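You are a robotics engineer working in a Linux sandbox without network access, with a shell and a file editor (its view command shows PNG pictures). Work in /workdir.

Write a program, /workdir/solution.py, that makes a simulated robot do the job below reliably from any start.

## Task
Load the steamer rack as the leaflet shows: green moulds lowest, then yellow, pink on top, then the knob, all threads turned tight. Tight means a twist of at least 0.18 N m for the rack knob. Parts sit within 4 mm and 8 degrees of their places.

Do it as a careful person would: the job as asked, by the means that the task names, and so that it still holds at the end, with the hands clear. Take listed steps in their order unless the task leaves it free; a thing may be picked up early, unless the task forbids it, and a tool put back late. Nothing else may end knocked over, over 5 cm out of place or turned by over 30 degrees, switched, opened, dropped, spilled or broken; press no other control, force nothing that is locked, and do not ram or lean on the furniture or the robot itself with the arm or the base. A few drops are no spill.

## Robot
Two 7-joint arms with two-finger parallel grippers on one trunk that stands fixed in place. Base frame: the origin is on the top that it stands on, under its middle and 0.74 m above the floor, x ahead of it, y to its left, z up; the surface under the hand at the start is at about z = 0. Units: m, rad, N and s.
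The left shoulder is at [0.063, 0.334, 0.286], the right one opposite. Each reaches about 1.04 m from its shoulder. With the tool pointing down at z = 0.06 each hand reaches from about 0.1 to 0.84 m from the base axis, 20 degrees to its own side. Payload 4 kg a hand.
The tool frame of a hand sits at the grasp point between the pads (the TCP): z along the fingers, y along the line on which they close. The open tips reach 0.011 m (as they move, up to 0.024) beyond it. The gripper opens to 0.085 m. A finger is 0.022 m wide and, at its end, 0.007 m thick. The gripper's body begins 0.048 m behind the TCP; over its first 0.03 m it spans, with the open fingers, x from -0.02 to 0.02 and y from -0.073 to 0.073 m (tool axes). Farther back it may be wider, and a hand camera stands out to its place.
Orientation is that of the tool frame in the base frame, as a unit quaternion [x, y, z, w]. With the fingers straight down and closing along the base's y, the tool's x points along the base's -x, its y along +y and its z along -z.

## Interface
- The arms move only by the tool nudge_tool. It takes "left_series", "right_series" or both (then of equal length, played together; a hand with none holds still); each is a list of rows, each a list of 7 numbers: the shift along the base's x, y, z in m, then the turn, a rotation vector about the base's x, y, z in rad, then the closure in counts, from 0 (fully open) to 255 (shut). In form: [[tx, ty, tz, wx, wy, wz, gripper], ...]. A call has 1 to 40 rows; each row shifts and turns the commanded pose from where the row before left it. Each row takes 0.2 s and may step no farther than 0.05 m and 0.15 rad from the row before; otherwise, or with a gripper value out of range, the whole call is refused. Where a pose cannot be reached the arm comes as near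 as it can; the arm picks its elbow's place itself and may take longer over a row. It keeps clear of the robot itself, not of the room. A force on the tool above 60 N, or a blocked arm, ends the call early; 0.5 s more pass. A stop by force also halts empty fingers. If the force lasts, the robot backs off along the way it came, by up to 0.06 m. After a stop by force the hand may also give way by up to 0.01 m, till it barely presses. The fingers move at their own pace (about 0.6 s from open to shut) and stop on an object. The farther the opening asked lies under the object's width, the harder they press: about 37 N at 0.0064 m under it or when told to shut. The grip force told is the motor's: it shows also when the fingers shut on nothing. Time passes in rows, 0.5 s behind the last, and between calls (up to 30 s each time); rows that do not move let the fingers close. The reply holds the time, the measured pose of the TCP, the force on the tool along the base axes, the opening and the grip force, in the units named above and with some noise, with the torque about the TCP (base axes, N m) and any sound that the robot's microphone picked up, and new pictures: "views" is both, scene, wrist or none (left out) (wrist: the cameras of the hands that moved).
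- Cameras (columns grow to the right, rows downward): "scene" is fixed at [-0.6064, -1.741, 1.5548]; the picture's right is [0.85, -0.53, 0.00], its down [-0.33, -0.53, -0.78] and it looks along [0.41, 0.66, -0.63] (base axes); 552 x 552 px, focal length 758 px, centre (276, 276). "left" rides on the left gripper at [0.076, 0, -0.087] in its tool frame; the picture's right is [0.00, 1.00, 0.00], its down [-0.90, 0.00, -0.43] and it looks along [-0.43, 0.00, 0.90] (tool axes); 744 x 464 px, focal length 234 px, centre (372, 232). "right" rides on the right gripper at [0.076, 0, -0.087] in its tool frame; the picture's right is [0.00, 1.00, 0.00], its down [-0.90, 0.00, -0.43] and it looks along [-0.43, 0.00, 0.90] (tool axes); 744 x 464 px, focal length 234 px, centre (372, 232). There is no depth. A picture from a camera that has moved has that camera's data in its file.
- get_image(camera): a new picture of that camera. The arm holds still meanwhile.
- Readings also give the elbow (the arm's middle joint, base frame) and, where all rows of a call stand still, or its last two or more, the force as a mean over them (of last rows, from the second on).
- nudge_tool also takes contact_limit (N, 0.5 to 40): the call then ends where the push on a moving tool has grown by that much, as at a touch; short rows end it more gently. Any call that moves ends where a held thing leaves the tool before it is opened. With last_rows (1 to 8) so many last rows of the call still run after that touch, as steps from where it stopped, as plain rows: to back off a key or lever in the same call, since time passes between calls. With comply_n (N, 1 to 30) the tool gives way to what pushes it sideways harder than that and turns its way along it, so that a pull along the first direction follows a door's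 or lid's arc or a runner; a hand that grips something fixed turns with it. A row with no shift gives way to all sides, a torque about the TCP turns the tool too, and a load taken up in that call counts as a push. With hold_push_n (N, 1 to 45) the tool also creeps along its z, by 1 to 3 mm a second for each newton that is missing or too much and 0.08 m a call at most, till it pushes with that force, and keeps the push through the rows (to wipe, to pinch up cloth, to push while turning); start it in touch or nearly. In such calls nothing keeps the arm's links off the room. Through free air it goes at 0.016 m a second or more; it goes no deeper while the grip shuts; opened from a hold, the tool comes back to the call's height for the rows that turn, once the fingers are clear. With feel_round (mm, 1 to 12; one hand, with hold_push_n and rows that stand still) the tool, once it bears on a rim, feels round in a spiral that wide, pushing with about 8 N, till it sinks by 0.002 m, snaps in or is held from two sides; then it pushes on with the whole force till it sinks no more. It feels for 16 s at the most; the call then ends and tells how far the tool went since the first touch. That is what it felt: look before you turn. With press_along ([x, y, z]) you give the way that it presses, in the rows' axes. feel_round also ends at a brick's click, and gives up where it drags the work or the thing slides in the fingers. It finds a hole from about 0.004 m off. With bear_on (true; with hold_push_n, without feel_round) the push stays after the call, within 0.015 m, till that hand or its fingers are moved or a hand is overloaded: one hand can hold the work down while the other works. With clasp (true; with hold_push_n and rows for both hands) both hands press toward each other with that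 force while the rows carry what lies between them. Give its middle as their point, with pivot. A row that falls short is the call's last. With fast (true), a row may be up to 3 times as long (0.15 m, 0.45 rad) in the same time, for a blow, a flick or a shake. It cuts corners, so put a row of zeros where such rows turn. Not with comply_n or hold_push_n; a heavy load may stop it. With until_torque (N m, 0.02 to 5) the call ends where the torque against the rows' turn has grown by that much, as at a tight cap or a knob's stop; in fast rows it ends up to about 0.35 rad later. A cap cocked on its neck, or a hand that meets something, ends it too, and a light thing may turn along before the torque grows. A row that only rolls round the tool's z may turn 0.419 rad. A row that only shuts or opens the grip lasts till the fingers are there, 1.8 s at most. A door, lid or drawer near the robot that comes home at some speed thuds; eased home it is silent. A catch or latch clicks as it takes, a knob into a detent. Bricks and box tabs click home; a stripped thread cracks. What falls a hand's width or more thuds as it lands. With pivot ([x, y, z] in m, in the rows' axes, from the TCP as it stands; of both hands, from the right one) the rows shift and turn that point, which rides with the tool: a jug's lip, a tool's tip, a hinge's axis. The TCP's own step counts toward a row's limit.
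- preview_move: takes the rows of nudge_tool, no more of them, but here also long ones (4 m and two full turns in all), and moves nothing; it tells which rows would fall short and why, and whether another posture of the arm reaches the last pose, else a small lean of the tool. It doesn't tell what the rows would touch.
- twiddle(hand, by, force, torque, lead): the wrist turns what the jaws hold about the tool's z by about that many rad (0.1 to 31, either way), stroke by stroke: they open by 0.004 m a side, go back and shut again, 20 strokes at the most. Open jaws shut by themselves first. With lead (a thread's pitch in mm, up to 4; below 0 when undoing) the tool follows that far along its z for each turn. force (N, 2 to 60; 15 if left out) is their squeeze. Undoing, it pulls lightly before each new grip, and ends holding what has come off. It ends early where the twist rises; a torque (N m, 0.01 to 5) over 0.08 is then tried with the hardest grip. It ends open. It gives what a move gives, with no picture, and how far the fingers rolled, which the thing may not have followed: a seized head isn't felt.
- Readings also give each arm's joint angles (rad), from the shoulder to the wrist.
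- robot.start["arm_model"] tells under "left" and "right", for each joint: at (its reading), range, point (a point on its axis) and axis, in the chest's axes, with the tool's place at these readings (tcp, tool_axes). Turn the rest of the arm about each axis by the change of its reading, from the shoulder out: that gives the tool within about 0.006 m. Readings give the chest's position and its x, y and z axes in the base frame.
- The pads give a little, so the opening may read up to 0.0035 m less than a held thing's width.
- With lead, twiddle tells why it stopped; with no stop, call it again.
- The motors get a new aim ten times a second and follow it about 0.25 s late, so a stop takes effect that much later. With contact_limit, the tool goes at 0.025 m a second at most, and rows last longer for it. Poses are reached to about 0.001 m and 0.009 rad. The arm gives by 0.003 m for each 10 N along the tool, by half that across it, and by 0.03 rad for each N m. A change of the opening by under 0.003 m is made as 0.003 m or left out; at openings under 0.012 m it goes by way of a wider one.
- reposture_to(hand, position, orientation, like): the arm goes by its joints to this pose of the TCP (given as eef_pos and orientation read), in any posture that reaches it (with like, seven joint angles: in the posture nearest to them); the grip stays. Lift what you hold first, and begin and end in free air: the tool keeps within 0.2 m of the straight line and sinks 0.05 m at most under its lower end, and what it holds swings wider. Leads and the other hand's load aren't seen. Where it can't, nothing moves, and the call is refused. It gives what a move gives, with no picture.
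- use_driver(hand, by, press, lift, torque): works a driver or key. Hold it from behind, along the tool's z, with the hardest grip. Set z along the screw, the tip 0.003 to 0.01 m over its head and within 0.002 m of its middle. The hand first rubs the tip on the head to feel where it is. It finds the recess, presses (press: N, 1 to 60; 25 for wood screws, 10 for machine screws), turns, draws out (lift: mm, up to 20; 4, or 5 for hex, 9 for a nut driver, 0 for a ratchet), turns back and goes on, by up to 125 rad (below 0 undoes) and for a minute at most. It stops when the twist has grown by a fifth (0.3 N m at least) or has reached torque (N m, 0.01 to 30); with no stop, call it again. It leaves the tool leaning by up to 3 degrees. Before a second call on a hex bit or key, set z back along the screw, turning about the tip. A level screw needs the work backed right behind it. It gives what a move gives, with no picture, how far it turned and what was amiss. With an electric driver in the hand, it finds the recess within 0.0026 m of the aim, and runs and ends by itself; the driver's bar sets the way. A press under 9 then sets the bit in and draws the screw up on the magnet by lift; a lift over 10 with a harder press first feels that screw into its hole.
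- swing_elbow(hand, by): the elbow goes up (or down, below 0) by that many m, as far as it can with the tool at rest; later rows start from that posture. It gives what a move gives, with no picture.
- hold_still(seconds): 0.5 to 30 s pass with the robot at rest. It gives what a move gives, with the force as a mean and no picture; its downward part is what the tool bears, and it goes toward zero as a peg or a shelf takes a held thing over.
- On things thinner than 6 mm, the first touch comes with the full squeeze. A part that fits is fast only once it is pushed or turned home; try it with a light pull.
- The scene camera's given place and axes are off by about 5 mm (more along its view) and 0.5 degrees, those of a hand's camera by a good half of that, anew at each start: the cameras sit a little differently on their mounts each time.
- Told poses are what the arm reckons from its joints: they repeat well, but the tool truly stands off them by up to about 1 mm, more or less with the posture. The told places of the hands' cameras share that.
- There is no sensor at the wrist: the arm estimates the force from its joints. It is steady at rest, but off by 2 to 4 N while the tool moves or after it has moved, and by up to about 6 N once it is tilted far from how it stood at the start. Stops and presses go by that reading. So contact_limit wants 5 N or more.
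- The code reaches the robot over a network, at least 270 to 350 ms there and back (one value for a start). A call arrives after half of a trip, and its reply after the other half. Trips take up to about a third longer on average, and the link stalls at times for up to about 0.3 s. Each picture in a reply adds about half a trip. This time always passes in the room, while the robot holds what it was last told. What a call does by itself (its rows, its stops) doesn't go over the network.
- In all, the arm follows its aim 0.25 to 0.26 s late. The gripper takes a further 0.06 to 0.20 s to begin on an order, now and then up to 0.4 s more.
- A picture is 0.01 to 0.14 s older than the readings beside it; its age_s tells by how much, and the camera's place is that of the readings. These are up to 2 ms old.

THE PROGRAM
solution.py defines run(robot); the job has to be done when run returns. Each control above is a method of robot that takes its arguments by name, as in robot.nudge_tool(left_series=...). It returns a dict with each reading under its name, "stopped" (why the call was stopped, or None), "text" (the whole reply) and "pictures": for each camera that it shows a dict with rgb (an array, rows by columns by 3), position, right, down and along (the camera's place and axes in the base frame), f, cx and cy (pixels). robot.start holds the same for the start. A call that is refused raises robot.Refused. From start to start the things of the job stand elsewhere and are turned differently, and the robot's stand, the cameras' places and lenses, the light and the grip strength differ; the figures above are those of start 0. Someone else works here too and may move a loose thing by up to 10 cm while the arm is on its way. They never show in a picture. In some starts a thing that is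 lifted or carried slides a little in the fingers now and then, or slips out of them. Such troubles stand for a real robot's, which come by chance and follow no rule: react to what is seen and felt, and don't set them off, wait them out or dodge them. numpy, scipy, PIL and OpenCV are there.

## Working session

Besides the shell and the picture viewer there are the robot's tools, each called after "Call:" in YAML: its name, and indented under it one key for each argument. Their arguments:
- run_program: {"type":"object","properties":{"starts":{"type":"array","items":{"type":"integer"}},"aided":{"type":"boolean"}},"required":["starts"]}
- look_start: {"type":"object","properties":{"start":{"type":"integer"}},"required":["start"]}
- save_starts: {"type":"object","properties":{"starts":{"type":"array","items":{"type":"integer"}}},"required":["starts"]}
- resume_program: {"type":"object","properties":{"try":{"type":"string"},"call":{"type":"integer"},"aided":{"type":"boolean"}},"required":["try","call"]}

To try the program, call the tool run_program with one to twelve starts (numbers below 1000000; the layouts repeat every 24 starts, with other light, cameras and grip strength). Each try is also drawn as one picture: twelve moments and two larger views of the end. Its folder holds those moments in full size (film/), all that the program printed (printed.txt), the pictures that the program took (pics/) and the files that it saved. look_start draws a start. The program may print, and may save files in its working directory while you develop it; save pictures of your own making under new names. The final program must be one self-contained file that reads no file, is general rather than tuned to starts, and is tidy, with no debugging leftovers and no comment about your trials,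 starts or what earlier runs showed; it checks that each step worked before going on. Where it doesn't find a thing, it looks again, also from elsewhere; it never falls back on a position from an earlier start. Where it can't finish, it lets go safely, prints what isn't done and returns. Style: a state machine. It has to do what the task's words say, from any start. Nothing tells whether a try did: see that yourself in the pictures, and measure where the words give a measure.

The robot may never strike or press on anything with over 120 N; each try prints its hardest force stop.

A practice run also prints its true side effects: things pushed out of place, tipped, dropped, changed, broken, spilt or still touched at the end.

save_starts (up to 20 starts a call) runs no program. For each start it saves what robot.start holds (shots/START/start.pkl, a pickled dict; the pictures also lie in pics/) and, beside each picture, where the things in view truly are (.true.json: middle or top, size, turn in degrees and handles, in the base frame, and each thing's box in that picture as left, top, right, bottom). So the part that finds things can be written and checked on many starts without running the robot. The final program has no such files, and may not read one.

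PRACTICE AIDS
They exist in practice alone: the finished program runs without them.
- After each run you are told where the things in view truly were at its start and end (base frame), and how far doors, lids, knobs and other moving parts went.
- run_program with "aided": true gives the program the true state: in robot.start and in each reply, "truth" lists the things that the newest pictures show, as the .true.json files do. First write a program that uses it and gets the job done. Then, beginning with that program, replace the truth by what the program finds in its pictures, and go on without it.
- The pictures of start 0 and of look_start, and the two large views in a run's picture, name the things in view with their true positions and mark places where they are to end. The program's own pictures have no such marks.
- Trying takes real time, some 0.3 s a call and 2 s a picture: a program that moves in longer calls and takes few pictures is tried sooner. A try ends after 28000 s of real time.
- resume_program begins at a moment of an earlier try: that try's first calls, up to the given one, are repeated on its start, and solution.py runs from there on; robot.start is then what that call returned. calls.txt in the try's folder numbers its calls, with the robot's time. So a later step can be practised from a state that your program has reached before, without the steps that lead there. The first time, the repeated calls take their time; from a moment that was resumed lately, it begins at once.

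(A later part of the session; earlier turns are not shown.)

```bash
cd /workdir; cat src/d_vision.py src/e_fit.py
```

```text
# ------------------------------------------------------------------------------------ pictures

class Shot:
    """A hand camera's picture, and which of its pixels the robot itself does not hide."""

    def __init__(self, arm, picture):
        self.arm = arm
        self.origin = np.array(picture["position"])
        self.frame = Rotation.from_matrix(np.column_stack([picture[k] for k in ("right", "down", "along")])).as_matrix()
        self.focal, self.centre = picture["f"], np.array([picture["cx"], picture["cy"]]) - 0.5
        self.rgb = cv2.GaussianBlur(np.asarray(picture["rgb"], np.float32), (0, 0), 0.7)
        self.clear = np.ones(self.rgb.shape[:2], np.uint8)
        self.hide(carried(finger_balls(arm.opening), arm.position, arm.axes))
        self.hide([(x, y, z, radius) for x, y, radius, bottom, top in (arm.column, arm.other.column, *Room.MAST)
                   for z in np.arange(bottom, min(top, self.origin[2]), radius / 2)])
        self.rgb *= 170 / np.percentile(self.rgb[self.clear > 0].max(-1), 70)

    def camera(self, mount=None):
        mount = self.arm.mount if mount is None else mount
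        return self.origin + self.frame @ mount[:3], self.frame @ Rotation.from_rotvec(mount[3:]).as_matrix()

    @property
    def eye(self):
        return self.camera()[0]

    def project(self, points, mount=None):
        eye, frame = self.camera(mount)
        rays = (points - eye) @ frame
        return self.centre + self.focal * rays[..., :2] / np.maximum(rays[..., 2:], 1e-3)

    def hide(self, balls):
        around = heading(np.arange(12) * TAU / 12)
        for ball in np.asarray(balls):
            ray = ball[:3] - self.eye
            if ray @ self.frame[:, 2] > 1.5 * ball[3]:
                across = np.linalg.svd(ray[None])[2][1:]
                rim = self.project(ball[:3] + 1.1 * ball[3] * around @ across)
                cv2.fillConvexPoly(self.clear, np.int32(np.clip(np.round(rim), -5000, 5000)), 0)

    def read(self, pixels):
        """Colours at a 2-D array of pixel places, and whether they are in sight."""
        pixels = np.float32(np.clip(pixels, -5000, 5000))
        return (cv2.remap(self.rgb, pixels, None, cv2.INTER_LINEAR, borderMode=cv2.BORDER_REPLICATE),
                cv2.remap(self.clear, pixels, None, cv2.INTER_NEAREST) > 0)

    def colours(self, xy, z, radii):
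        """The colours on level circles, by radius and by 36 bearings; NaN where hidden."""
        points = xy + np.multiply.outer(radii, heading(np.arange(36) * TAU / 36))
        rgb, seen = self.read(self.project(np.dstack([points, np.full(points.shape[:2], z)])))
        return np.where(seen[..., None], rgb, np.nan)


# -------------------------------------------------------------------------------- finding parts

ROUND_EDGES = {"plate": (0.007, (0.075,)), "foot": (0.0075, (0.069,)), "mould": (0.037, (0.025,)),
               "knob": (0.04, (0.0175,)), "spacer": (0.027, (0.011, 0.0056))}    # height and radii
WIDEST_VIEW = 1.15                                   # tangent of the angle from straight down


def roundness(shot, z, radii):
    """A map of how much of these level circles shows as an edge, for each place of their middle."""
    pixel = (shot.eye[2] - z) / shot.focal
    steps = np.arange(-round(WIDEST_VIEW * shot.focal), round(WIDEST_VIEW * shot.focal) + 1) * pixel
    grid = np.dstack(np.meshgrid(shot.eye[0] + steps, shot.eye[1] + steps))
    rgb, seen = shot.read(shot.project(np.dstack([grid, np.full(grid.shape[:2], z)])))
    seen = np.float32(cv2.erode(np.uint8(seen), np.ones((3, 3), np.uint8)))
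    dx, dy = (cv2.Sobel(rgb, cv2.CV_32F, *order) / 8 for order in ((1, 0), (0, 1)))
    xx, yy, xy = (np.einsum("ijk,ijk->ij", a, b) for a, b in ((dx, dx), (dy, dy), (dx, dy)))
    weight = seen / (xx + yy + 40)
    half = int(max(radii) / pixel) + 5
    offsets = np.dstack(np.meshgrid(*[np.arange(-half, half + 1)] * 2))
    rings = [np.exp(-0.5 * ((length(offsets) - radius / pixel) / 0.9) ** 2) for radius in radii]
    ring = sum(ring / ring.sum() for ring in rings) / len(rings)
    score = (cv2.filter2D((xx - yy) * weight, -1, ring * np.cos(2 * bearing(offsets)))
             + cv2.filter2D(2 * xy * weight, -1, ring * np.sin(2 * bearing(offsets))))
    return grid, score / np.maximum(cv2.filter2D(seen, -1, ring, borderType=cv2.BORDER_CONSTANT), 0.75)


def colour_name(rgb):
    """The name of the colour that nearly all of these samples have, if there is one."""
    rgb = rgb[np.isfinite(rgb).all(-1)]
    if len(rgb) < 30:
        return ""
    hue, saturation, _ = cv2.cvtColor(np.float32(rgb[None]), cv2.COLOR_RGB2HSV)[0].T
    even = (saturation > 0.12) & (np.abs(saturation - np.median(saturation)) < 0.08)
    for name, middle, spread in (("green", 105, 38), ("yellow", 47, 19), ("pink", 345, 38)):
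        if np.mean(even & (np.abs(wrap(hue - middle, 360)) < spread)) > 0.75:
            return name
    return ""


def hole_pattern(shot, xy, z):
    """How plainly three dark holes show round this place, and the bearing of one of them."""
    grey = shot.colours(xy, z, (0.036, 0.046, 0.056)).mean(-1)
    if np.isfinite(grey).mean() < 0.5:
        return 0.0, 0.0
    wave = np.nanmean((np.nanmean(grey) - grey) * np.exp(3j * np.arange(36) * TAU / 36))
    return abs(wave) / np.nanmean(grey), np.angle(wave) / 3


def identify(shot, kind, xy):
    """The part, if what lies inside a round edge at this place looks like one of its kind."""
    z = ROUND_EDGES[kind][0]
    if kind == "mould":
        colour = colour_name(shot.colours(xy, z, (0.005, 0.011, 0.017)))
        return Part(kind, xy, TRAY_FLOOR, colour=colour) if colour else None
    if kind == "knob":
        fits = colour_name(shot.colours(xy, z, (0.004, 0.009, 0.014))) == "pink"
        return Part(kind, xy, TRAY_FLOOR / 2) if fits else None
    if kind == "spacer":
        bore, top = shot.colours(xy, z, (0.002, 0.0083)).mean(-1)
        return Part(kind, xy, TRAY_FLOOR / 2) if np.mean(top > 1.1 * bore.mean()) > 0.8 else None
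    strength, yaw = hole_pattern(shot, xy, z)
    if kind == "plate":
        return Part(kind, xy, TRAY_FLOOR, yaw) if strength > 0.2 else None
    return Part(kind, xy) if strength < 0.15 else None


def detect(shot, least):
    """The parts on the table that a picture seems to show, each with its score, best first."""
    found = []
    for kind, (z, radii) in ROUND_EDGES.items():         # a part covers those of the kinds after it
        grid, score = roundness(shot, z, radii)
        peaks = (score > least) & (score >= cv2.dilate(score, np.ones((15, 15), np.uint8)))
        for value, xy in sorted(zip(score[peaks], grid[peaks]), key=lambda peak: -peak[0]):
            covered = any(length(xy - part.xy) < RADIUS[part.kind] + RADIUS[kind] / 2
                          and known > min(value - 0.15, 0.55) for known, part in found)
            part = None if covered else identify(shot, kind, xy)
            if part:
                found.append((value, part))
    return sorted(found, key=lambda entry: -entry[0])


# ------------------------------------------------------------------------------ measuring parts

def circle(radius, z, count, brighter=0, at=(0.0, 0.0), far_only=False):
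    """Rows for the points of a level circle: place, outward direction, brighter side, far_only.

    `brighter` is 1 for outside, -1 for inside and 0 if unknown.  A circle that is `far_only`
    shows as an edge only where it faces away from the camera."""
    outward = heading(np.arange(count) * TAU / count)
    return np.column_stack([at + radius * outward, np.tile(z, count), outward,
                            np.tile((0, brighter, far_only), (count, 1))])


def plate_circles():
    rows = [circle(RADIUS["plate"], SHEET, 60, -1), circle(BORE_RADIUS, HEIGHT["plate"], 12)]
    for angle in np.arange(3) * TAU / 3:
        rows.append(circle(HOLE_RADIUS, SHEET, 24, 1, HOLE_OFFSET * heading(angle)))
        rows += [circle(VENT_RADIUS, SHEET, 6, 1, out * heading(angle + TAU / 6 + by)) for out, by in VENTS]
    return np.vstack(rows)


CIRCLES = {"plate": plate_circles(), "foot": circle(0.069, 0.0075, 120), "mould": circle(0.025, 0.034, 60),
           "knob": np.vstack([circle(0.0161, 0.04, 60), circle(0.018, 0.038, 48, far_only=True)]),
           "spacer": np.vstack([circle(0.011, 0.0255, 36), circle(0.0056, 0.025, 24)])}


def placed(rows, state):
    """The points of these rows and their outward directions, for a state (x, y, base, yaw)."""
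    spin = turn(2, state[3]).T
    return rows[:, :3] @ spin + state[:3], rows[:, 3:6] @ spin


def find_edges(shot, rows, state, window):
    """Looks across each point of a part's circles for the strongest edge within `window` pixels.

    Gives the rows that have one, its pixel, the way across it, and how many rows were in sight."""
    points, outward = placed(rows, state)
    pixels = shot.project(points)
    along = shot.project(points + 1e-4 * np.cross(UP, outward)) - pixels
    across = along[:, ::-1] * (-1, 1) / (length(along)[:, None] + 1e-12)
    steps = np.arange(-window - 1, window + 1.01, 0.5)
    rgb, seen = shot.read(pixels[:, None] + steps[:, None] * across[:, None])
    slope = rgb[:, 2:] - rgb[:, :-2]
    strength = np.where(rows[:, 6:7] == 0, length(slope) / math.sqrt(3), rows[:, 6:7] * slope.mean(-1))
    best = (strength[:, 1:-1] * (1 - 0.5 * (steps[2:-2] / window) ** 2)).argmax(1) + 1
    before, peak, after = (strength[np.arange(len(rows)), best + k] for k in (-1, 0, 1))
    offset = steps[best + 1] + 0.25 * (before - after) / np.minimum(before - 2 * peak + after, -1e-6)
    rays = points - shot.eye
    in_sight = (seen.all(1) & (length(rays[:, :2]) < -WIDEST_VIEW * rays[:, 2])
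                & ((rows[:, 7] == 0) | ((rays * outward).sum(1) > 0)))
    good = in_sight & (peak > 4) & (peak >= np.maximum(before, after))
    return rows[good], (pixels + offset[:, None] * across)[good], across[good], in_sight.sum()


def fit(shots, parts, windows=(5, 3, 2), height=False, mount=False, circles=CIRCLES):
    """Moves the parts to where their circles match the edges in the pictures.

    With `height` their heights are fitted too, and with `mount` the camera's place on the hand.
    Gives for each part the share of its points in sight that lie on an edge."""
    arm = shots[0].arm
    free = np.array([1, 1, height, 1])
    for window in windows:
        states = np.array([(*part.xy, part.base, part.yaw) for part in parts])
        edges = [(shot, k, *find_edges(shot, circles[part.kind], states[k], window))
                 for shot in shots for k, part in enumerate(parts)]
        edges = [entry for entry in edges if entry[-1] > 10]

        def misses(change):
            moved = states + change[6:].reshape(-1, 4) * free
            camera = arm.mount + change[:6] if mount else None
            return [((shot.project(placed(rows, moved[k])[0], camera) - pixels) * across).sum(1)
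                    for shot, k, rows, pixels, across, _ in edges]

        stiffness = np.r_[np.full(6, 30), np.ravel([(10, 10, 100, 1 if part.kind == "plate" else 1e5) for part in parts])]
        change = least_squares(lambda x: np.concatenate(misses(x) + [x * stiffness]), np.zeros(len(stiffness)),
                               loss="soft_l1", f_scale=window / 8, x_scale=1e-3, max_nfev=8).x
        left_over = misses(change)
        for part, state in zip(parts, states + change[6:].reshape(-1, 4) * free):
            part.xy, part.base, part.yaw = state[:2], state[2], state[3]
        if mount:
            arm.mount = arm.mount + change[:6]
    matched, in_sight = np.zeros((2, len(parts)))
    for (_, k, *_, count), miss in zip(edges, left_over):
        matched[k] += np.sum(np.abs(miss) < 1.2)
        in_sight[k] += count
    return matched / np.maximum(in_sight, 24)


def sight_plate(shot, plate, within):
    """Finds a plate at its known height near its known place; gives it as seen, or None."""
    grid, score = roundness(shot, plate.base + SHEET, (RADIUS["plate"],))
    score[length(grid - plate.xy) > within] = 0
    if score.max() < 0.3:
        return None
    seen = replace(plate, xy=grid[np.unravel_index(score.argmax(), score.shape)])
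    fit([shot], [seen], (3, 2), circles={"plate": circle(RADIUS["plate"], SHEET, 90, -1)})

    def vents(yaw):
        places = [out * heading(yaw + TAU / 6 + k * TAU / 3 + by) for k in range(3) for out, by in VENTS]
        grey = np.array([shot.colours(seen.xy + place, seen.base + SHEET, (0.0005, 0.0045)).mean((1, 2)) for place in places])
        return np.nansum(np.clip(grey[:, 1] - grey[:, 0], -30, 30))

    seen.yaw = max(plate.yaw + np.radians(np.arange(-60, 60, 2)), key=vents)
    return seen if fit([shot], [seen], (3, 2))[0] > 0.35 else None


def sight_rod(shot, xy, within=0.0035):
    """The middle of the rod's tip, which shows from above as a disc in a thin dark ring; or None."""
    steps = np.arange(-within, within, 0.0001)
    places = np.dstack(np.meshgrid(xy[0] + steps, xy[1] + steps, ROD_TOP)).reshape(-1, 1, 3)
    around = np.column_stack([heading(np.arange(24) * TAU / 24), np.zeros(24)])
    disc, ring, outside = (shot.read(shot.project(places + radius * around))[0].mean(-1)
                           for radius in (0.003, 0.0044, 0.0057))
    contrast = (np.tanh((disc - ring) / 15) + 0.3 * np.tanh((outside - ring) / 15)).mean(1)
    return places[contrast.argmax(), 0, :2] if contrast.max() > 0.85 else None
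```

```bash
cd /workdir; cat src/g_job.py
```

```text
# -------------------------------------------------------------------------------------- the job

STEPS = (["plate"] + ["green mould"] * 3 + ["spacer", "plate"] + ["yellow mould"] * 3
         + ["spacer", "plate"] + ["pink mould"] * 3 + ["knob"])
SURVEY_VIEWS = (("right", (0.33, -0.04, 0.36), 0), ("right", (0.3, -0.16, 0.36), -90), ("right", (0.3, -0.45, 0.36), 180),
                ("left", (0.38, 0.22, 0.33), 0), ("left", (0.32, -0.05, 0.36), 90), ("left", (0.33, 0.25, 0.36), 180))
MORE_VIEWS = (("right", (0.1, -0.6, 0.36), 90), ("right", (-0.12, -0.17, 0.36), -60), ("right", (-0.18, -0.4, 0.36), 0),
              ("left", (0.2, 0.2, 0.36), -90), ("left", (0.45, 0.3, 0.33), -90), ("right", (0.42, -0.2, 0.36), 90))
ANYWHERE = [(0.3, 0, 1.0, 0, ROD_TOP + 0.005)]      # a post for a rod that has not been seen yet
STRAYING = 0.14                                      # how far a part is taken to get by itself
TOUCH = 8                                            # N; ends a move that meets something
SQUEEZE = {"mould": 0.004, "plate": 0.012, "spacer": 0.012, "knob": 0.012}     # opening asked under the width
PITCH = 0.0015                                       # of the knob's thread
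TIGHT = 0.45                                         # N m; the 0.18 asked for, with room for the reading's error
MOST_SETBACKS = 25


def best_sighted(sightings, wanted):
    """The wanted parts, as far as they were sighted, each where it was seen most and best."""
    groups = []
    for score, part in sorted(sightings, key=lambda entry: -entry[0]):
        group = next((g for g in groups if g[1].name == part.name and length(g[1].xy - part.xy) < 0.02), None)
        if group:
            group[0] += score - 0.4
        else:
            groups.append([score - 0.4, part])
    parts = []
    for weight, part in sorted(groups, key=lambda group: -group[0]):
        if (weight > 0.22 and sum(other.name == part.name for other in parts) < wanted.count(part.name)
                and not any(overlap(part, other) for other in parts)):
            parts.append(part)
    return parts


def overlap(part, other):
    return length(part.xy - other.xy) < 0.8 * (RADIUS[part.kind] + RADIUS[other.kind])


def same(part, other):
    return part.name == other.name and length(part.xy - other.xy) < 0.01


class Job:
    """The state machine: each state does its work and gives the next state, or None at the end."""

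    def __init__(self, robot):
        self.robot, self.room, readings = robot, Room(), dict(robot.start)
        self.arms = {side: Arm(robot, side, readings, self.room) for side in ("left", "right")}
        self.arms["left"].other, self.arms["right"].other = self.arms["right"], self.arms["left"]
        self.foot = None
        self.loose, self.rack = [], []               # parts on the table, and those on the rack
        self.vacant = []                             # parts as they stood before they were taken
        self.transfer = None
        self.hold = None                             # the held part's underside, in the tool frame
        self.views_taken = Counter()
        self.setbacks = 0

    def run(self):
        state = self.survey
        while state:
            try:
                state = state()
            except Trouble as trouble:
                print(f"{state.__name__}: {trouble}")
                self.setbacks += 1
                state = self.recover if self.setbacks <= MOST_SETBACKS else self.give_up

    # -- what is known of the table

    def posts(self, without=None):
        if self.foot is None:
            return ANYWHERE
        return posts_of([part for part in (self.foot, *self.rack, *self.loose) if part is not without])

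    def missing(self):
        return list(Counter(STEPS[len(self.rack):]) - Counter(part.name for part in self.loose))

    @property
    def top_plate(self):
        return next((part for part in self.rack[::-1] if part.kind == "plate"), None)

    def look_from(self, side, eye, azimuth):
        arm = self.arms[side]
        self.views_taken[side, eye, azimuth] += 1
        arm.other.park(self.posts())
        arm.stand_over(np.array(eye), math.radians(azimuth), self.posts())
        return arm.shot()

    def notice(self, shot):
        """Takes note of parts that a picture shows in a new place; tells whether there are any."""
        for part in self.rack:
            shot.hide(covering_balls(part))
        known = self.loose + ([] if self.rack else [self.foot])
        found = detect(shot, 0.5)
        unseen = [part for part in known if not any(same(part, seen) for _, seen in found)]
        changed = False
        for score, seen in found:
            if (score < 0.6 or any(overlap(part, seen) and (part not in unseen or same(part, seen)) for part in known)
                    or fit([shot], [seen])[0] < 0.5):
                continue
            former = [part for part in unseen if part.name == seen.name and length(part.xy - seen.xy) < STRAYING]
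            seen.views = [shot]
            if seen.name in self.missing():
                self.loose.append(seen)
            elif former:
                part = min(former, key=lambda part: length(part.xy - shot.eye[:2]))
                part.xy, part.yaw, part.views = seen.xy, seen.yaw, seen.views
                unseen.remove(part)
            else:
                continue
            changed = True
        return changed

    def sight_rack(self, shot, within):
        """Measures the uppermost plate, which turns freely on the rod; tells whether it was seen."""
        plate = self.top_plate
        seen = sight_plate(shot, plate, within)
        if seen is None:
            return False
        shift, spin = seen.xy - plate.xy, turn(2, seen.yaw - plate.yaw)[:2, :2]
        tier = self.rack.index(plate)
        for part in self.rack[tier + 1:]:
            part.xy = seen.xy + spin @ (part.xy - plate.xy)
        if length(seen.xy - self.foot.xy) > 0.003:
            for part in (self.foot, *self.rack[:tier]):
                part.xy = part.xy + shift
        plate.xy, plate.yaw = seen.xy, seen.yaw
        return True

    # -- states: finding the parts

    def survey(self):
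        """Looks over the whole table, and finds from that how the cameras truly sit on the hands."""
        sightings = []
        overview = []
        for count, view in enumerate(SURVEY_VIEWS + MORE_VIEWS, 1):
            overview.append(self.look_from(*view))
            sightings += detect(overview[-1], 0.5)
            parts = best_sighted(sightings, STEPS + ["foot"])
            if count >= len(SURVEY_VIEWS) and len(parts) > len(STEPS):
                break
        if not {"foot", "plate", "mould"} <= {part.kind for part in parts}:
            raise Trouble("the rack's foot and the trays were not all found")
        for side in ("right", "left"):
            views = [shot for shot in overview if shot.arm.side == side]
            marks = [part for part in parts if part.kind in ("plate", "foot") or (part.kind, side) == ("mould", "right")]
            fit(views, marks, (8, 5, 3, 2), mount=True)
            for part in parts:
                part.views = part.views + views
                if part.kind in ("spacer", "knob"):
                    fit(views, [part], (6, 3, 2))
        self.foot = next(part for part in parts if part.kind == "foot")
        self.loose = [part for part in parts if part is not self.foot]
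        self.room.fit_round(parts)
        return self.search if self.missing() else self.choose

    def search(self):
        """Looks again, view by view, till the rack and all that it still needs have been seen."""
        near = self.transfer.arm.position[:2] if self.transfer else self.foot.xy
        rack_seen = not self.rack
        for view in sorted(SURVEY_VIEWS + MORE_VIEWS, key=lambda v: 0.15 * self.views_taken[v] + length(v[1][:2] - near)):
            shot = self.look_from(*view)
            rack_seen = rack_seen or self.sight_rack(shot, STRAYING)
            self.notice(shot)
            if rack_seen and not self.missing():
                return self.choose
        print("not found:", ", ".join(self.missing()) or "the rack")
        return self.give_up

    # -- states: planning

    def goals(self):
        """The places on the rack that the next part may go to."""
        name, xy, plate = STEPS[len(self.rack)], self.foot.xy, self.top_plate
        if name == "plate" and plate:
            return [Part(name, xy, plate.base + TIER, plate.yaw)]
        if name == "plate":
            return [Part(name, xy, COLLAR_TOP, handiest_yaw(self.arms["right"], self.foot, self.posts()))]
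        if name in ("spacer", "knob"):
            return [Part(name, xy, plate.top)]
        return [seated_mould(plate, hole, name.split()[0]) for hole in holes(plate)
                if not any(part.name == name and length(part.xy - hole) < 0.02 for part in self.rack)]

    def direct(self, arms, parts, goals, patience, without=None):
        """The first of these arms and parts for which there is a way to a goal, by its best way."""
        for arm in arms:
            for part in parts:
                plans = [plan_transfer(arm, part, goal, self.posts(without or part), patience, travel=without is None) for goal in goals]
                if any(plans):
                    return min(filter(None, plans), key=lambda plan: plan.cost)
        return None

    def relay(self, arms, parts, goals):
        """A transfer to a place that has become free, and from which there is a way to a goal."""
        for part in parts:
            stops = [replace(part, xy=spot.xy, base=spot.base, views=[]) for spot in self.vacant
                     if RADIUS[spot.kind] >= RADIUS[part.kind]]
            stops = [stop for stop in stops if all(length(stop.xy - other.xy) > RADIUS[stop.kind] + RADIUS[other.kind] + 0.005
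                                                   for other in (self.foot, *self.loose))]
            for stop in sorted(stops, key=lambda stop: length(stop.xy - (0.33, -0.2 if part.kind == "mould" else 0.1)))[:4]:
                plan = self.direct(arms, [stop], goals, 15, without=part) and self.direct(arms, [part], [stop], 25)
                if plan:
                    return plan
        return None

    def choose(self):
        """Picks the next part, the arm for it and its way."""
        name = STEPS[len(self.rack)]
        arms = [self.arms[side] for side in (("right", "left") if "mould" in name else ("left", "right"))]
        first = arms[0].kin.shoulder[:2] if "mould" in name else self.foot.xy
        parts = sorted((part for part in self.loose if part.name == name), key=lambda part: length(part.xy - first))
        arms[1].park(self.posts())
        goals = self.goals()
        plan = self.direct(arms[:1], parts, goals, 15)
        if plan is None:
            arms[0].park(self.posts())
            plan = (self.direct(arms[1:], parts, goals, 15) or self.relay(arms, parts, goals)
                    or self.direct(arms, parts, goals, 100))
        if plan is None:
            raise Trouble(f"no way was found to bring a {name} to the rack")
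        self.transfer = plan
        return self.approach

    # -- states: one transfer

    def approach(self):
        """Brings the camera over the part and measures it."""
        move = self.transfer
        arm, part = move.arm, move.part
        arm.set_opening(WIDTH[part.kind] + PLAY)
        arm.go(move.travel, self.posts(part), ahead=move.legs())
        shot = arm.shot()
        if self.notice(shot):
            return self.choose
        seen = replace(part)
        if fit([shot], [seen], (9, 5, 3, 2), height=True)[0] < 0.4 or not same(part, seen):
            self.loose.remove(part)
            raise Trouble(f"the {part.name} is not where it was")
        fit([shot] + [view for view in part.views if view.arm is arm], [seen], (3, 2), height=True)
        seen.base = np.clip(seen.base, 0, TRAY_FLOOR)
        fit([shot], [seen], (3, 2))
        part.xy, part.base, part.yaw = seen.xy, seen.base, seen.yaw
        move.pick = grip_pose(part, *move.pick[3:])
        return self.grasp

    def grasp(self):
        move = self.transfer
        arm, part = move.arm, move.part
        self.loose.remove(part)
        arm.move(raised(move.pick, arm.pose[2] - move.pick[2]), raised(move.pick, 0.025))
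        if arm.glide(move.pick, contact_limit=TOUCH):
            raise Trouble(f"the fingers met something on their way down to the {part.name}")
        arm.set_opening(WIDTH[part.kind] - SQUEEZE[part.kind])
        self.hold = (np.r_[part.xy, part.base] - arm.position) @ arm.axes
        self.vacant.append(part)
        self.check_grip()
        return self.carry

    def check_grip(self):
        arm, part = self.transfer.arm, self.transfer.part
        if not arm.holds(WIDTH[part.kind]):
            raise Trouble(f"the {part.name} is not in the fingers")

    def held(self):
        """The part in the fingers, as it stands now."""
        move = self.transfer
        place = move.arm.position + move.arm.axes @ self.hold
        return replace(move.part, xy=place[:2], base=place[2], yaw=move.part.yaw + wrap(move.arm.pose[3] - move.pick[3]))

    def pose_for(self, base):
        """The pose that brings the held part to this height over its goal."""
        move, held = self.transfer, self.held()
        return move.arm.pose + np.r_[move.goal.xy - held.xy, base - held.base, 0, 0]

    def carry(self):
        move = self.transfer
        move.arm.move(raised(move.pick, 0.01), step=0.006)
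        move.arm.move(move.carry[0])
        move.arm.go(legs_of(move.carry), self.posts(), ahead=[move.placing()])
        self.check_grip()
        return self.align

    def align(self):
        """Measures the part in the fingers, and its goal, with the same camera."""
        move = self.transfer
        arm, goal, held = move.arm, move.goal, self.held()
        hover = arm.pose
        if goal.kind == "knob" and goal.racked:
            arm.move(sighting_pose(goal.xy, hover))
            held = self.held()
        shot = arm.shot()
        if fit([shot], [held], (9, 5, 3, 2), height=held.kind == "plate")[0] > 0.3 and held.kind != "knob":
            self.hold = (np.r_[held.xy, held.base] - arm.position) @ arm.axes
        if goal.racked and goal.kind == "mould":
            shot.hide(covering_balls(held))
            if not self.sight_rack(shot, 0.006):
                raise Trouble("the rack is not where it was")
            goal.xy = min(holes(self.top_plate), key=lambda hole: length(hole - goal.xy))
        elif goal.racked:
            rod = sight_rod(shot, self.foot.xy)
            if rod is None:
                raise Trouble("the rod is not where it was")
            goal.xy = self.foot.xy = rod
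        arm.move(self.pose_for(held.base))
        return self.seat

    def seat(self):
        """Lowers the part by feel, over the rod or into its hole."""
        move = self.transfer
        arm, goal = move.arm, move.goal
        threaded = goal.racked and goal.kind != "mould"
        stopped = threaded and arm.glide(self.pose_for(ROD_TOP + 0.006), contact_limit=TOUCH)
        stopped = stopped or arm.glide(self.pose_for(goal.base - 0.001), contact_limit=TOUCH)
        self.check_grip()
        move.place = arm.pose
        screwed = threaded and goal.kind == "knob"
        if self.held().base > (ROD_TOP - 0.002 if screwed else goal.base + 0.009):
            raise Trouble(f"the {goal.name} did not go down to its place: {stopped}")
        return self.screw if screwed else self.release

    def release(self):
        move = self.transfer
        move.arm.set_opening(WIDTH[move.part.kind] + PLAY)
        self.hold = None
        (self.rack if move.goal.racked else self.loose).append(move.goal)
        move.arm.move(way_out(move.goal, move.place))
        return self.check if move.goal.racked else self.choose

    def check(self):
        """Looks whether the part stays in its place on the rack."""
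        arm, goal = self.transfer.arm, self.transfer.goal
        shot = arm.shot()
        seated = self.sight_rack(shot, 0.006)
        if goal.kind == "knob":
            seated = fit([shot], [replace(goal)], (5, 3, 2))[0] > 0.4
        if goal.kind == "mould":
            seated = seated and colour_name(shot.colours(goal.xy, goal.top, (0.005, 0.011, 0.017))) == goal.colour
        if not seated:
            self.rack.remove(goal)
            raise Trouble(f"the {goal.name} is not seen in its place")
        return self.choose if len(self.rack) < len(STEPS) else self.finish

    # -- states: the knob

    def screw(self):
        """Runs the knob down the thread till it meets resistance."""
        arm, goal = self.transfer.arm, self.transfer.goal
        while not arm.twiddle(2 * TAU, 1000 * PITCH):
            if self.held().base < goal.base - 0.006:
                raise Trouble("the knob turns without getting tight")
        return self.tighten

    def tighten(self):
        """Turns the knob tight, pressing on it so that the rack's foot does not spin along."""
        arm, goal = self.transfer.arm, self.transfer.goal
        arm.set_opening(WIDTH["knob"] + PLAY)
        arm.move(turned(arm.pose, 0.3))
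        arm.set_opening(0)
        self.check_grip()
        stopped = arm.glide(turned(arm.pose, -0.4), swing=0.018, hold_push_n=14, until_torque=TIGHT)
        if "torque" not in (stopped or ""):
            return self.screw
        if self.held().base > goal.base + 0.004:
            raise Trouble("the knob jams before it is down")
        self.transfer.place = arm.pose
        return self.release

    def finish(self):
        for arm in self.arms.values():
            arm.park(self.posts())
        print("The rack is loaded and its knob is tight.")

    # -- states: after a setback

    def recover(self):
        """Sets down what is still held where it came from, and gets the hand clear."""
        move = self.transfer
        if move:
            arm = move.arm
            if self.hold is not None and arm.holds(WIDTH[move.part.kind]):
                self.put_back()
            self.hold = None
            arm.set_opening(WIDTH[move.part.kind] + PLAY)
            arm.rise(self.posts())
        return self.search if self.foot else self.survey

    def put_back(self):
        move = self.transfer
        arm, part = move.arm, move.part
        way = move.carry[length(move.carry[:, :2] - arm.pose[:2]).argmin()::-1]
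        arm.move(raised(arm.pose, max(way[0, 2] - arm.pose[2], 0)), *way)
        move.goal = part
        arm.move(self.pose_for(self.held().base))
        arm.glide(self.pose_for(part.base - 0.001), contact_limit=TOUCH)
        self.loose.append(part)

    def give_up(self):
        print("Not done:", ", ".join(STEPS[len(self.rack):]))
        return None


def run(robot):
    Job(robot).run()
```

```bash
cd /workdir; cat dev/sim.py dev/off.py dev/layouts.py dev/dbg.py dev/show.py; ls runs shots | head -80
```

```text
"""kinematic dry run of the job's planning and motion; no vision"""
exec(open('/workdir/dev/layouts.py').read())
class Sim:
    class Refused(Exception): pass
    def __init__(s,n):
        s.start=pickle.load(open(f'/workdir/shots/{n%24}/start.pkl','rb')); s.t=0; s.sw=0; s.rng=np.random.default_rng(n); s.worst=9; s.trace=[]
        s.kin={k:Kinematics(s.start['arm_model'][k],np.array(s.start['chest position'])) for k in('left','right')}
        s.q={k:np.array(s.start[k+'_joint angles']) for k in s.kin}
        s.aim={k:(np.array(s.start[k+'_eef_pos']),Rotation.from_quat(s.start[k+'_orientation']).as_matrix()) for k in s.kin}; s.op={k:.085 for k in s.kin}
    def reply(s,k):
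        return {k+'_joint angles':s.q[k].tolist(),k+'_eef_pos':s.aim[k][0].tolist(),k+'_orientation':Rotation.from_matrix(s.aim[k][1]).as_quat().tolist(),k+'_opening':s.op[k],k+'_finger_force':30,'stopped':None}
    def nudge_tool(s,left_series=None,right_series=None,**o):
        k='left' if left_series else 'right'
        for r in left_series or right_series:
            assert length(np.array(r[:3]))<=.05 and length(np.array(r[3:6]))<=.15, r
            s.aim[k]=s.aim[k][0]+r[:3],Rotation.from_rotvec(r[3:6]).as_matrix()@s.aim[k][1]
            for _ in range(2): s.q[k]=s.kin[k].step(s.q[k],*s.aim[k])[0]
            s.op[k]=.085*(1-r[6]/255); s.t+=.2; s.trace.append((k,s.q[k]))
        s.t+=.9; return s.reply(k)
    def swing_elbow(s,hand,by):
        kin=s.kin[hand]; q=s.q[hand]; z0=kin.elbow_height(q); by+=s.rng.normal(0,.003); s.sw+=1; s.t+=2
        for _ in range(200):
            J,rise,_,_=kin.jacobian(q); f=np.linalg.svd(J)[0][:,-1]; rate=f@rise
            if abs(rate)<.008 or abs(kin.elbow_height(q)-z0)>abs(by): break
            q=kin.step(q+.03*f*np.sign(rate*by),*s.aim[hand])[0]
        s.q[hand]=q; return s.reply(hand)
def dry(n,seed=0,verbose=False):
    sim=Sim(n); job=Job(sim); parts=layout(n); line=[]; t0=time.process_time(); rng=np.random.default_rng(seed)
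    for name,c in (Counter(STEPS)-Counter(p.name for p in parts)).items():
        for _ in range(c): parts.append(Part('mould',np.array([.05+.07*len(parts)%3,-.5]),0,0,name.split()[0])); line.append('(added)')
    if seed:
        for p in [parts[k] for k in rng.choice(len(parts),2,replace=False)]:
            for _ in range(50):
                xy=p.xy+rng.uniform(.04,.1)*heading(rng.uniform(0,TAU))
                if all(length(xy-o.xy)>RADIUS[p.kind]+RADIUS[o.kind]+.012 for o in parts if o is not p) and min(length(xy-(.063,y)) for y in(.334,-.334,0))>RADIUS[p.kind]+.08: p.xy=xy; line.append(f'[{p.kind[0]}]'); break
    try:
        for v in SURVEY_VIEWS:
            arm=job.arms[v[0]]; arm.other.park(job.posts()); arm.stand_over(np.array(v[1]),math.radians(v[2]),job.posts())
            d=abs(math.degrees(wrap(arm.pose[3]-math.radians(v[2]))))
            if d>20: line.append(f'v{d:.0f}')
        job.foot=[p for p in parts if p.kind=='foot'][0]; job.loose=[p for p in parts if p.kind!='foot']; job.room.fit_round(parts); line.append(f'survey{sim.t:.0f}s')
        while len(job.rack)<len(STEPS):
            t1=time.process_time(); job.choose(); m=job.transfer; arm=m.arm; t1=time.process_time()-t1
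            arm.set_opening(WIDTH[m.part.kind]+PLAY); arm.go(m.travel,job.posts(m.part),ahead=m.legs()); job.loose.remove(m.part); job.vacant.append(m.part)
            arm.move(m.taking()); arm.go(legs_of(m.carry),job.posts(),ahead=[m.placing()]); arm.move(m.placing())
            (job.rack if m.goal.racked else job.loose).append(m.goal)
            line.append(f"{m.part.kind[0]}{arm.side[0].upper()}{'' if m.goal.racked else '~'}{m.cost:.1f}"+(f'({t1:.0f}s)' if t1>10 else ''))
        job.finish=None
        for arm in job.arms.values(): arm.park(job.posts())
    except Trouble as e:
        line.append(f'FAIL {STEPS[len(job.rack)%15]} {e} '+' '.join(f'{a.side[0]}{a.q.round(1)}' for a in job.arms.values()))
    print(n,f'cpu{time.process_time()-t0:.0f} t{sim.t:.0f} sw{sim.sw}',' '.join(line),flush=True); return job
if __name__=='__main__':
    for a in sys.argv[1:]: dry(*map(int,a.split(':')))
"""offline helpers: load the sources, make arms from saved readings"""
import glob, pickle, sys, os, json, time
for f in sorted(glob.glob('/workdir/src/*.py')): exec(compile(open(f).read(), f, 'exec'))
np.set_printoptions(precision=3, suppress=True, linewidth=220)
class FakeRobot:
    class Refused(Exception): pass
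    def __init__(s, n): s.start = pickle.load(open(f'/workdir/shots/{n%24}/start.pkl', 'rb'))
def make_arms(n):
    robot = FakeRobot(n); room = Room(); readings = dict(robot.start)
    arms = {s: Arm(robot, s, readings, room) for s in ("left", "right")}
    arms["left"].other, arms["right"].other = arms["right"], arms["left"]
    return arms, readings, room
KINDS = {'foot':'foot','plate':'plate','mould':'mould','spacer':'spacer','knob':'knob'}
def truth_parts(truth):
    out = []
    for t in truth:
        k = t['name'].split()[-1]
        if k in KINDS:
            c = t['centre']; col = t['name'].split()[0] if k == 'mould' else ''
            out.append(Part(k, np.array(c[:2]), round(c[2] - HEIGHT[k] / 2, 4), math.radians(t['yaw'] + 90), col))
    return out
def merge(parts):
    out = []
    for p in parts:
        if not any(p.kind == o.kind and length(p.xy - o.xy) < 0.01 for o in out): out.append(p)
    return out
def load_survey(d):
    n = int(d.rstrip('/').split('start')[-1]); arms, readings, room = make_arms(n)
    shots = []; truth = []
    for v in pickle.load(open(d + '/survey.pkl', 'rb')):
        readings.update(v['readings']); s = Shot(arms[v['side']], v['picture']); s.i = v['i']; s.raw = v['picture']['rgb']; shots.append(s); truth += truth_parts(v['truth'] or [])
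    return arms, shots, merge(truth)
def load_shot(d, n):
    k = int(d.rstrip('/').split('start')[-1]); arms, readings, room = make_arms(k)
    v = pickle.load(open(f'{d}/s{n:03d}.pkl', 'rb')); readings.update(v['readings']); arm = arms[v['side']]; arm.mount = v['mount']
    v['rack'] = [Part(*a) for a in v['rack']]; v['loose'] = [Part(*a) for a in v['loose']]
    return Shot(arm, v['picture']), v
exec(open('/workdir/dev/off.py').read())
EXTRA={2:[('green',.18,-.162)],17:[('green',.19,-.16)],18:[('yellow',.16,-.30)],20:[('green',.23,-.162),('yellow',.10,-.23)],23:[('pink',.15,-.30)]}
def layout(n):
    parts=[]
    for f in glob.glob(f'/workdir/shots/{n}/pics/*.true.json'):
        j=json.load(open(f)); parts+=truth_parts(j if isinstance(j,list) else next(v for v in j.values() if isinstance(v,list)))
    parts=merge(parts)+[Part('mould',np.array([x,y]),0.004,0,c) for c,x,y in EXTRA.get(n,[])]
    return parts
def offline_park(arms,readings,posts):
    for side,arm in arms.items():
        arm.travel=lambda q,posts,side=side: readings.update({side+'_joint angles':q.tolist()})
        readings[side+'_eef_pos']=[9,9,9]; arm.park(posts)


# ---- development harness
import pickle as _pk, time as _tm, traceback as _tb
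_LOG = open("log.txt", "w")
def L(*a):
    print(*a, file=_LOG, flush=True)
np.set_printoptions(precision=4, suppress=True, linewidth=200)
_N = [0, 0]; _SEEN = []; _JOB = [None]
def _shot(self):
    r = self.robot.get_image(camera=self.side); p = r["pictures"][self.side]; _N[0] += 1; _N[1] += 1
    job = _JOB[0]
    d = dict(side=self.side, picture=p, truth=r.get("truth"), mount=self.mount, readings={k: v for k, v in self.readings.items() if k not in ("pictures", "truth", "arm_model")}, state=getattr(job, "_state", ""))
    for k in ("loose", "rack"): d[k] = [(q.kind, q.xy, q.base, q.yaw, q.colour) for q in getattr(job, k)]
    d["foot"] = job.foot and job.foot.xy
    T = job.transfer
    if T: d["move"] = dict(part=(T.part.kind, T.part.xy, T.part.base, T.part.yaw, T.part.colour), goal=(T.goal.kind, T.goal.xy, T.goal.base, T.goal.yaw, T.goal.colour), pick=T.pick)
    _pk.dump(d, open(f"s{_N[0]:03d}.pkl", "wb")); L(f"  #{_N[1]} shot s{_N[0]:03d}", self.side)
    if r.get("truth"):
        for t in r["truth"]:
            if t["name"].split()[-1] in RADIUS and t["centre"][2] < 0.03 or t["name"].endswith("foot"):
                if not any(n == t["name"] and length(np.array(c[:2]) - t["centre"][:2]) < 0.004 for n, c in _SEEN):
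                    if job.foot is not None: L("    TRUTH NEW PLACE", t["name"], t["centre"], t.get("yaw"), t.get("tilt"))
                    _SEEN.append((t["name"], t["centre"]))
    if r.get("truth") and job.foot is not None:
        L("    truth near rack:", [(t["name"].split()[0][:3] + t["name"].split()[-1][:2], t["centre"], t.get("yaw"), t.get("tilt")) for t in r["truth"] if length(np.array(t.get("centre", [9, 9])[:2]) - job.foot.xy) < 0.08][-4:])
    return Shot(self, p)
Arm.shot = _shot
_call = Arm.call
def _c(self, control, **a):
    _call(self, control, **a); r = self.readings; _N[1] += 1
    rows = a.get(self.side + "_series")
    L(f"  #{_N[1]} t{r['t']} {self.side[0]} {len(rows) if rows else 'other'} {({k: v for k, v in a.items() if 'series' not in k and k not in ('position', 'orientation', 'like', 'hand')})} pos {self.position} F {self.force} M {r[self.side + '_moment']} open {self.opening} grip {r[self.side + '_finger_force']} stop {r['stopped']}",
      [l for l in r["text"].split("\n") if not l.startswith(("left_", "right_", "t:", "chest", "truth", "left joints allow", "right joints allow"))][:4] or "")
Arm.call = _c
_fit = fit
def fit(shots, parts, *a, **k):
    before = [np.r_[p.xy, p.base] for p in parts]; m = _fit(shots, parts, *a, **k)
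    if len(parts) == 1: L(f"  fit {parts[0].name} n{len(shots)} -> {parts[0].xy} base {parts[0].base:.4f} yaw {math.degrees(parts[0].yaw):.1f} d {((np.r_[parts[0].xy, parts[0].base] - before[0]) * 1000).round(1)} match {m.round(2)}")
    else: L(f"  fit {len(parts)} parts match {m.round(2)} mount {(shots[0].arm.mount * 1000).round(1)}")
    return m
def _wrap(name):
    f = getattr(Job, name)
    def g(self):
        _JOB[0] = self; self._state = name; t = _tm.process_time(); L(f"== {name} (rack {len(self.rack)})")
        try: n = f(self)
        except Exception as e:
            L("!! ", name, repr(e))
            if not isinstance(e, Trouble): L(_tb.format_exc())
            raise
        if name == "choose" and n == self.approach: T = self.transfer; L(f"  plan {T.arm.side} {T.part.name} {T.part.xy} -> {T.goal.xy} az {np.degrees(T.pick[3]):.0f}->{np.degrees(T.place[3]):.0f} tilt {np.degrees(T.pick[4]):.0f} ease {T.merit:.2f} cpu {_tm.process_time() - t:.1f}")
        if name == "survey": L("  parts", [(p.name, p.xy.round(4).tolist()) for p in [self.foot] + self.loose if p])
        return n
    g.__name__ = name
    setattr(Job, name, g)
for _n, _f in list(vars(Job).items()):
    if callable(_f) and _n in ("survey", "choose", "approach", "grasp", "carry", "align", "seat", "release", "check", "tighten", "screw", "recover", "finish", "give_up", "put_back", "inspect", "search"): _wrap(_n)

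_sr = sight_rod
def sight_rod(shot, xy, *a):
    r = _sr(shot, xy, *a); L("  rod", r, None if r is None else ((r - xy) * 1000).round(1)); return r
_nt = Job.notice
def _notice(self, shot):
    c = _nt(self, shot)
    if c: L("  NOTICED", [(p.name, p.xy.round(3).tolist()) for p in [self.foot] + self.loose])
    return c
Job.notice = _notice
import sys,pickle,numpy as np,cv2,glob
# show.py cols scale [run/]n[:box] ...   run like 014_start1
cols=int(sys.argv[1]); sc=float(sys.argv[2]); ims=[]; box=None
for a in sys.argv[3:]:
    if '/' in a: d,a=a.split('/'); d=glob.glob(f'/workdir/runs/{d.replace("s","_start")}')[0]
    n,*b=a.split(':'); im=np.asarray(pickle.load(open(f'{d}/s{int(n):03d}.pkl','rb'))['picture']['rgb'])[...,::-1]
    if b: box=list(map(int,b[0].split(',')))
    if box: im=im[box[1]:box[3],box[0]:box[2]]
    im=cv2.resize(im,None,fx=sc,fy=sc,interpolation=cv2.INTER_CUBIC if sc>1 else cv2.INTER_AREA); cv2.putText(im,d.split('start')[1]+'/'+n,(3,14),0,.5,(255,255,0)); ims.append(im)
while len(ims)%cols: ims.append(ims[0]*0)
cv2.imwrite('/workdir/pics/z.png',np.vstack([np.hstack(ims[i:i+cols]) for i in range(0,len(ims),cols)]))
runs:
003_start7
004_start7
005_start7
006_start1
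007_start7
008_start0
008_start1
008_start2
009_start7
010_start7
011_start7
012_start7
013_start7
014_start1
014_start2
014_start4
014_start7
015_start20

shots:
0
1
10
11
12
13
14
15
16
17
18
19
2
20
21
22
23
3
4
5
6
7
8
9
```

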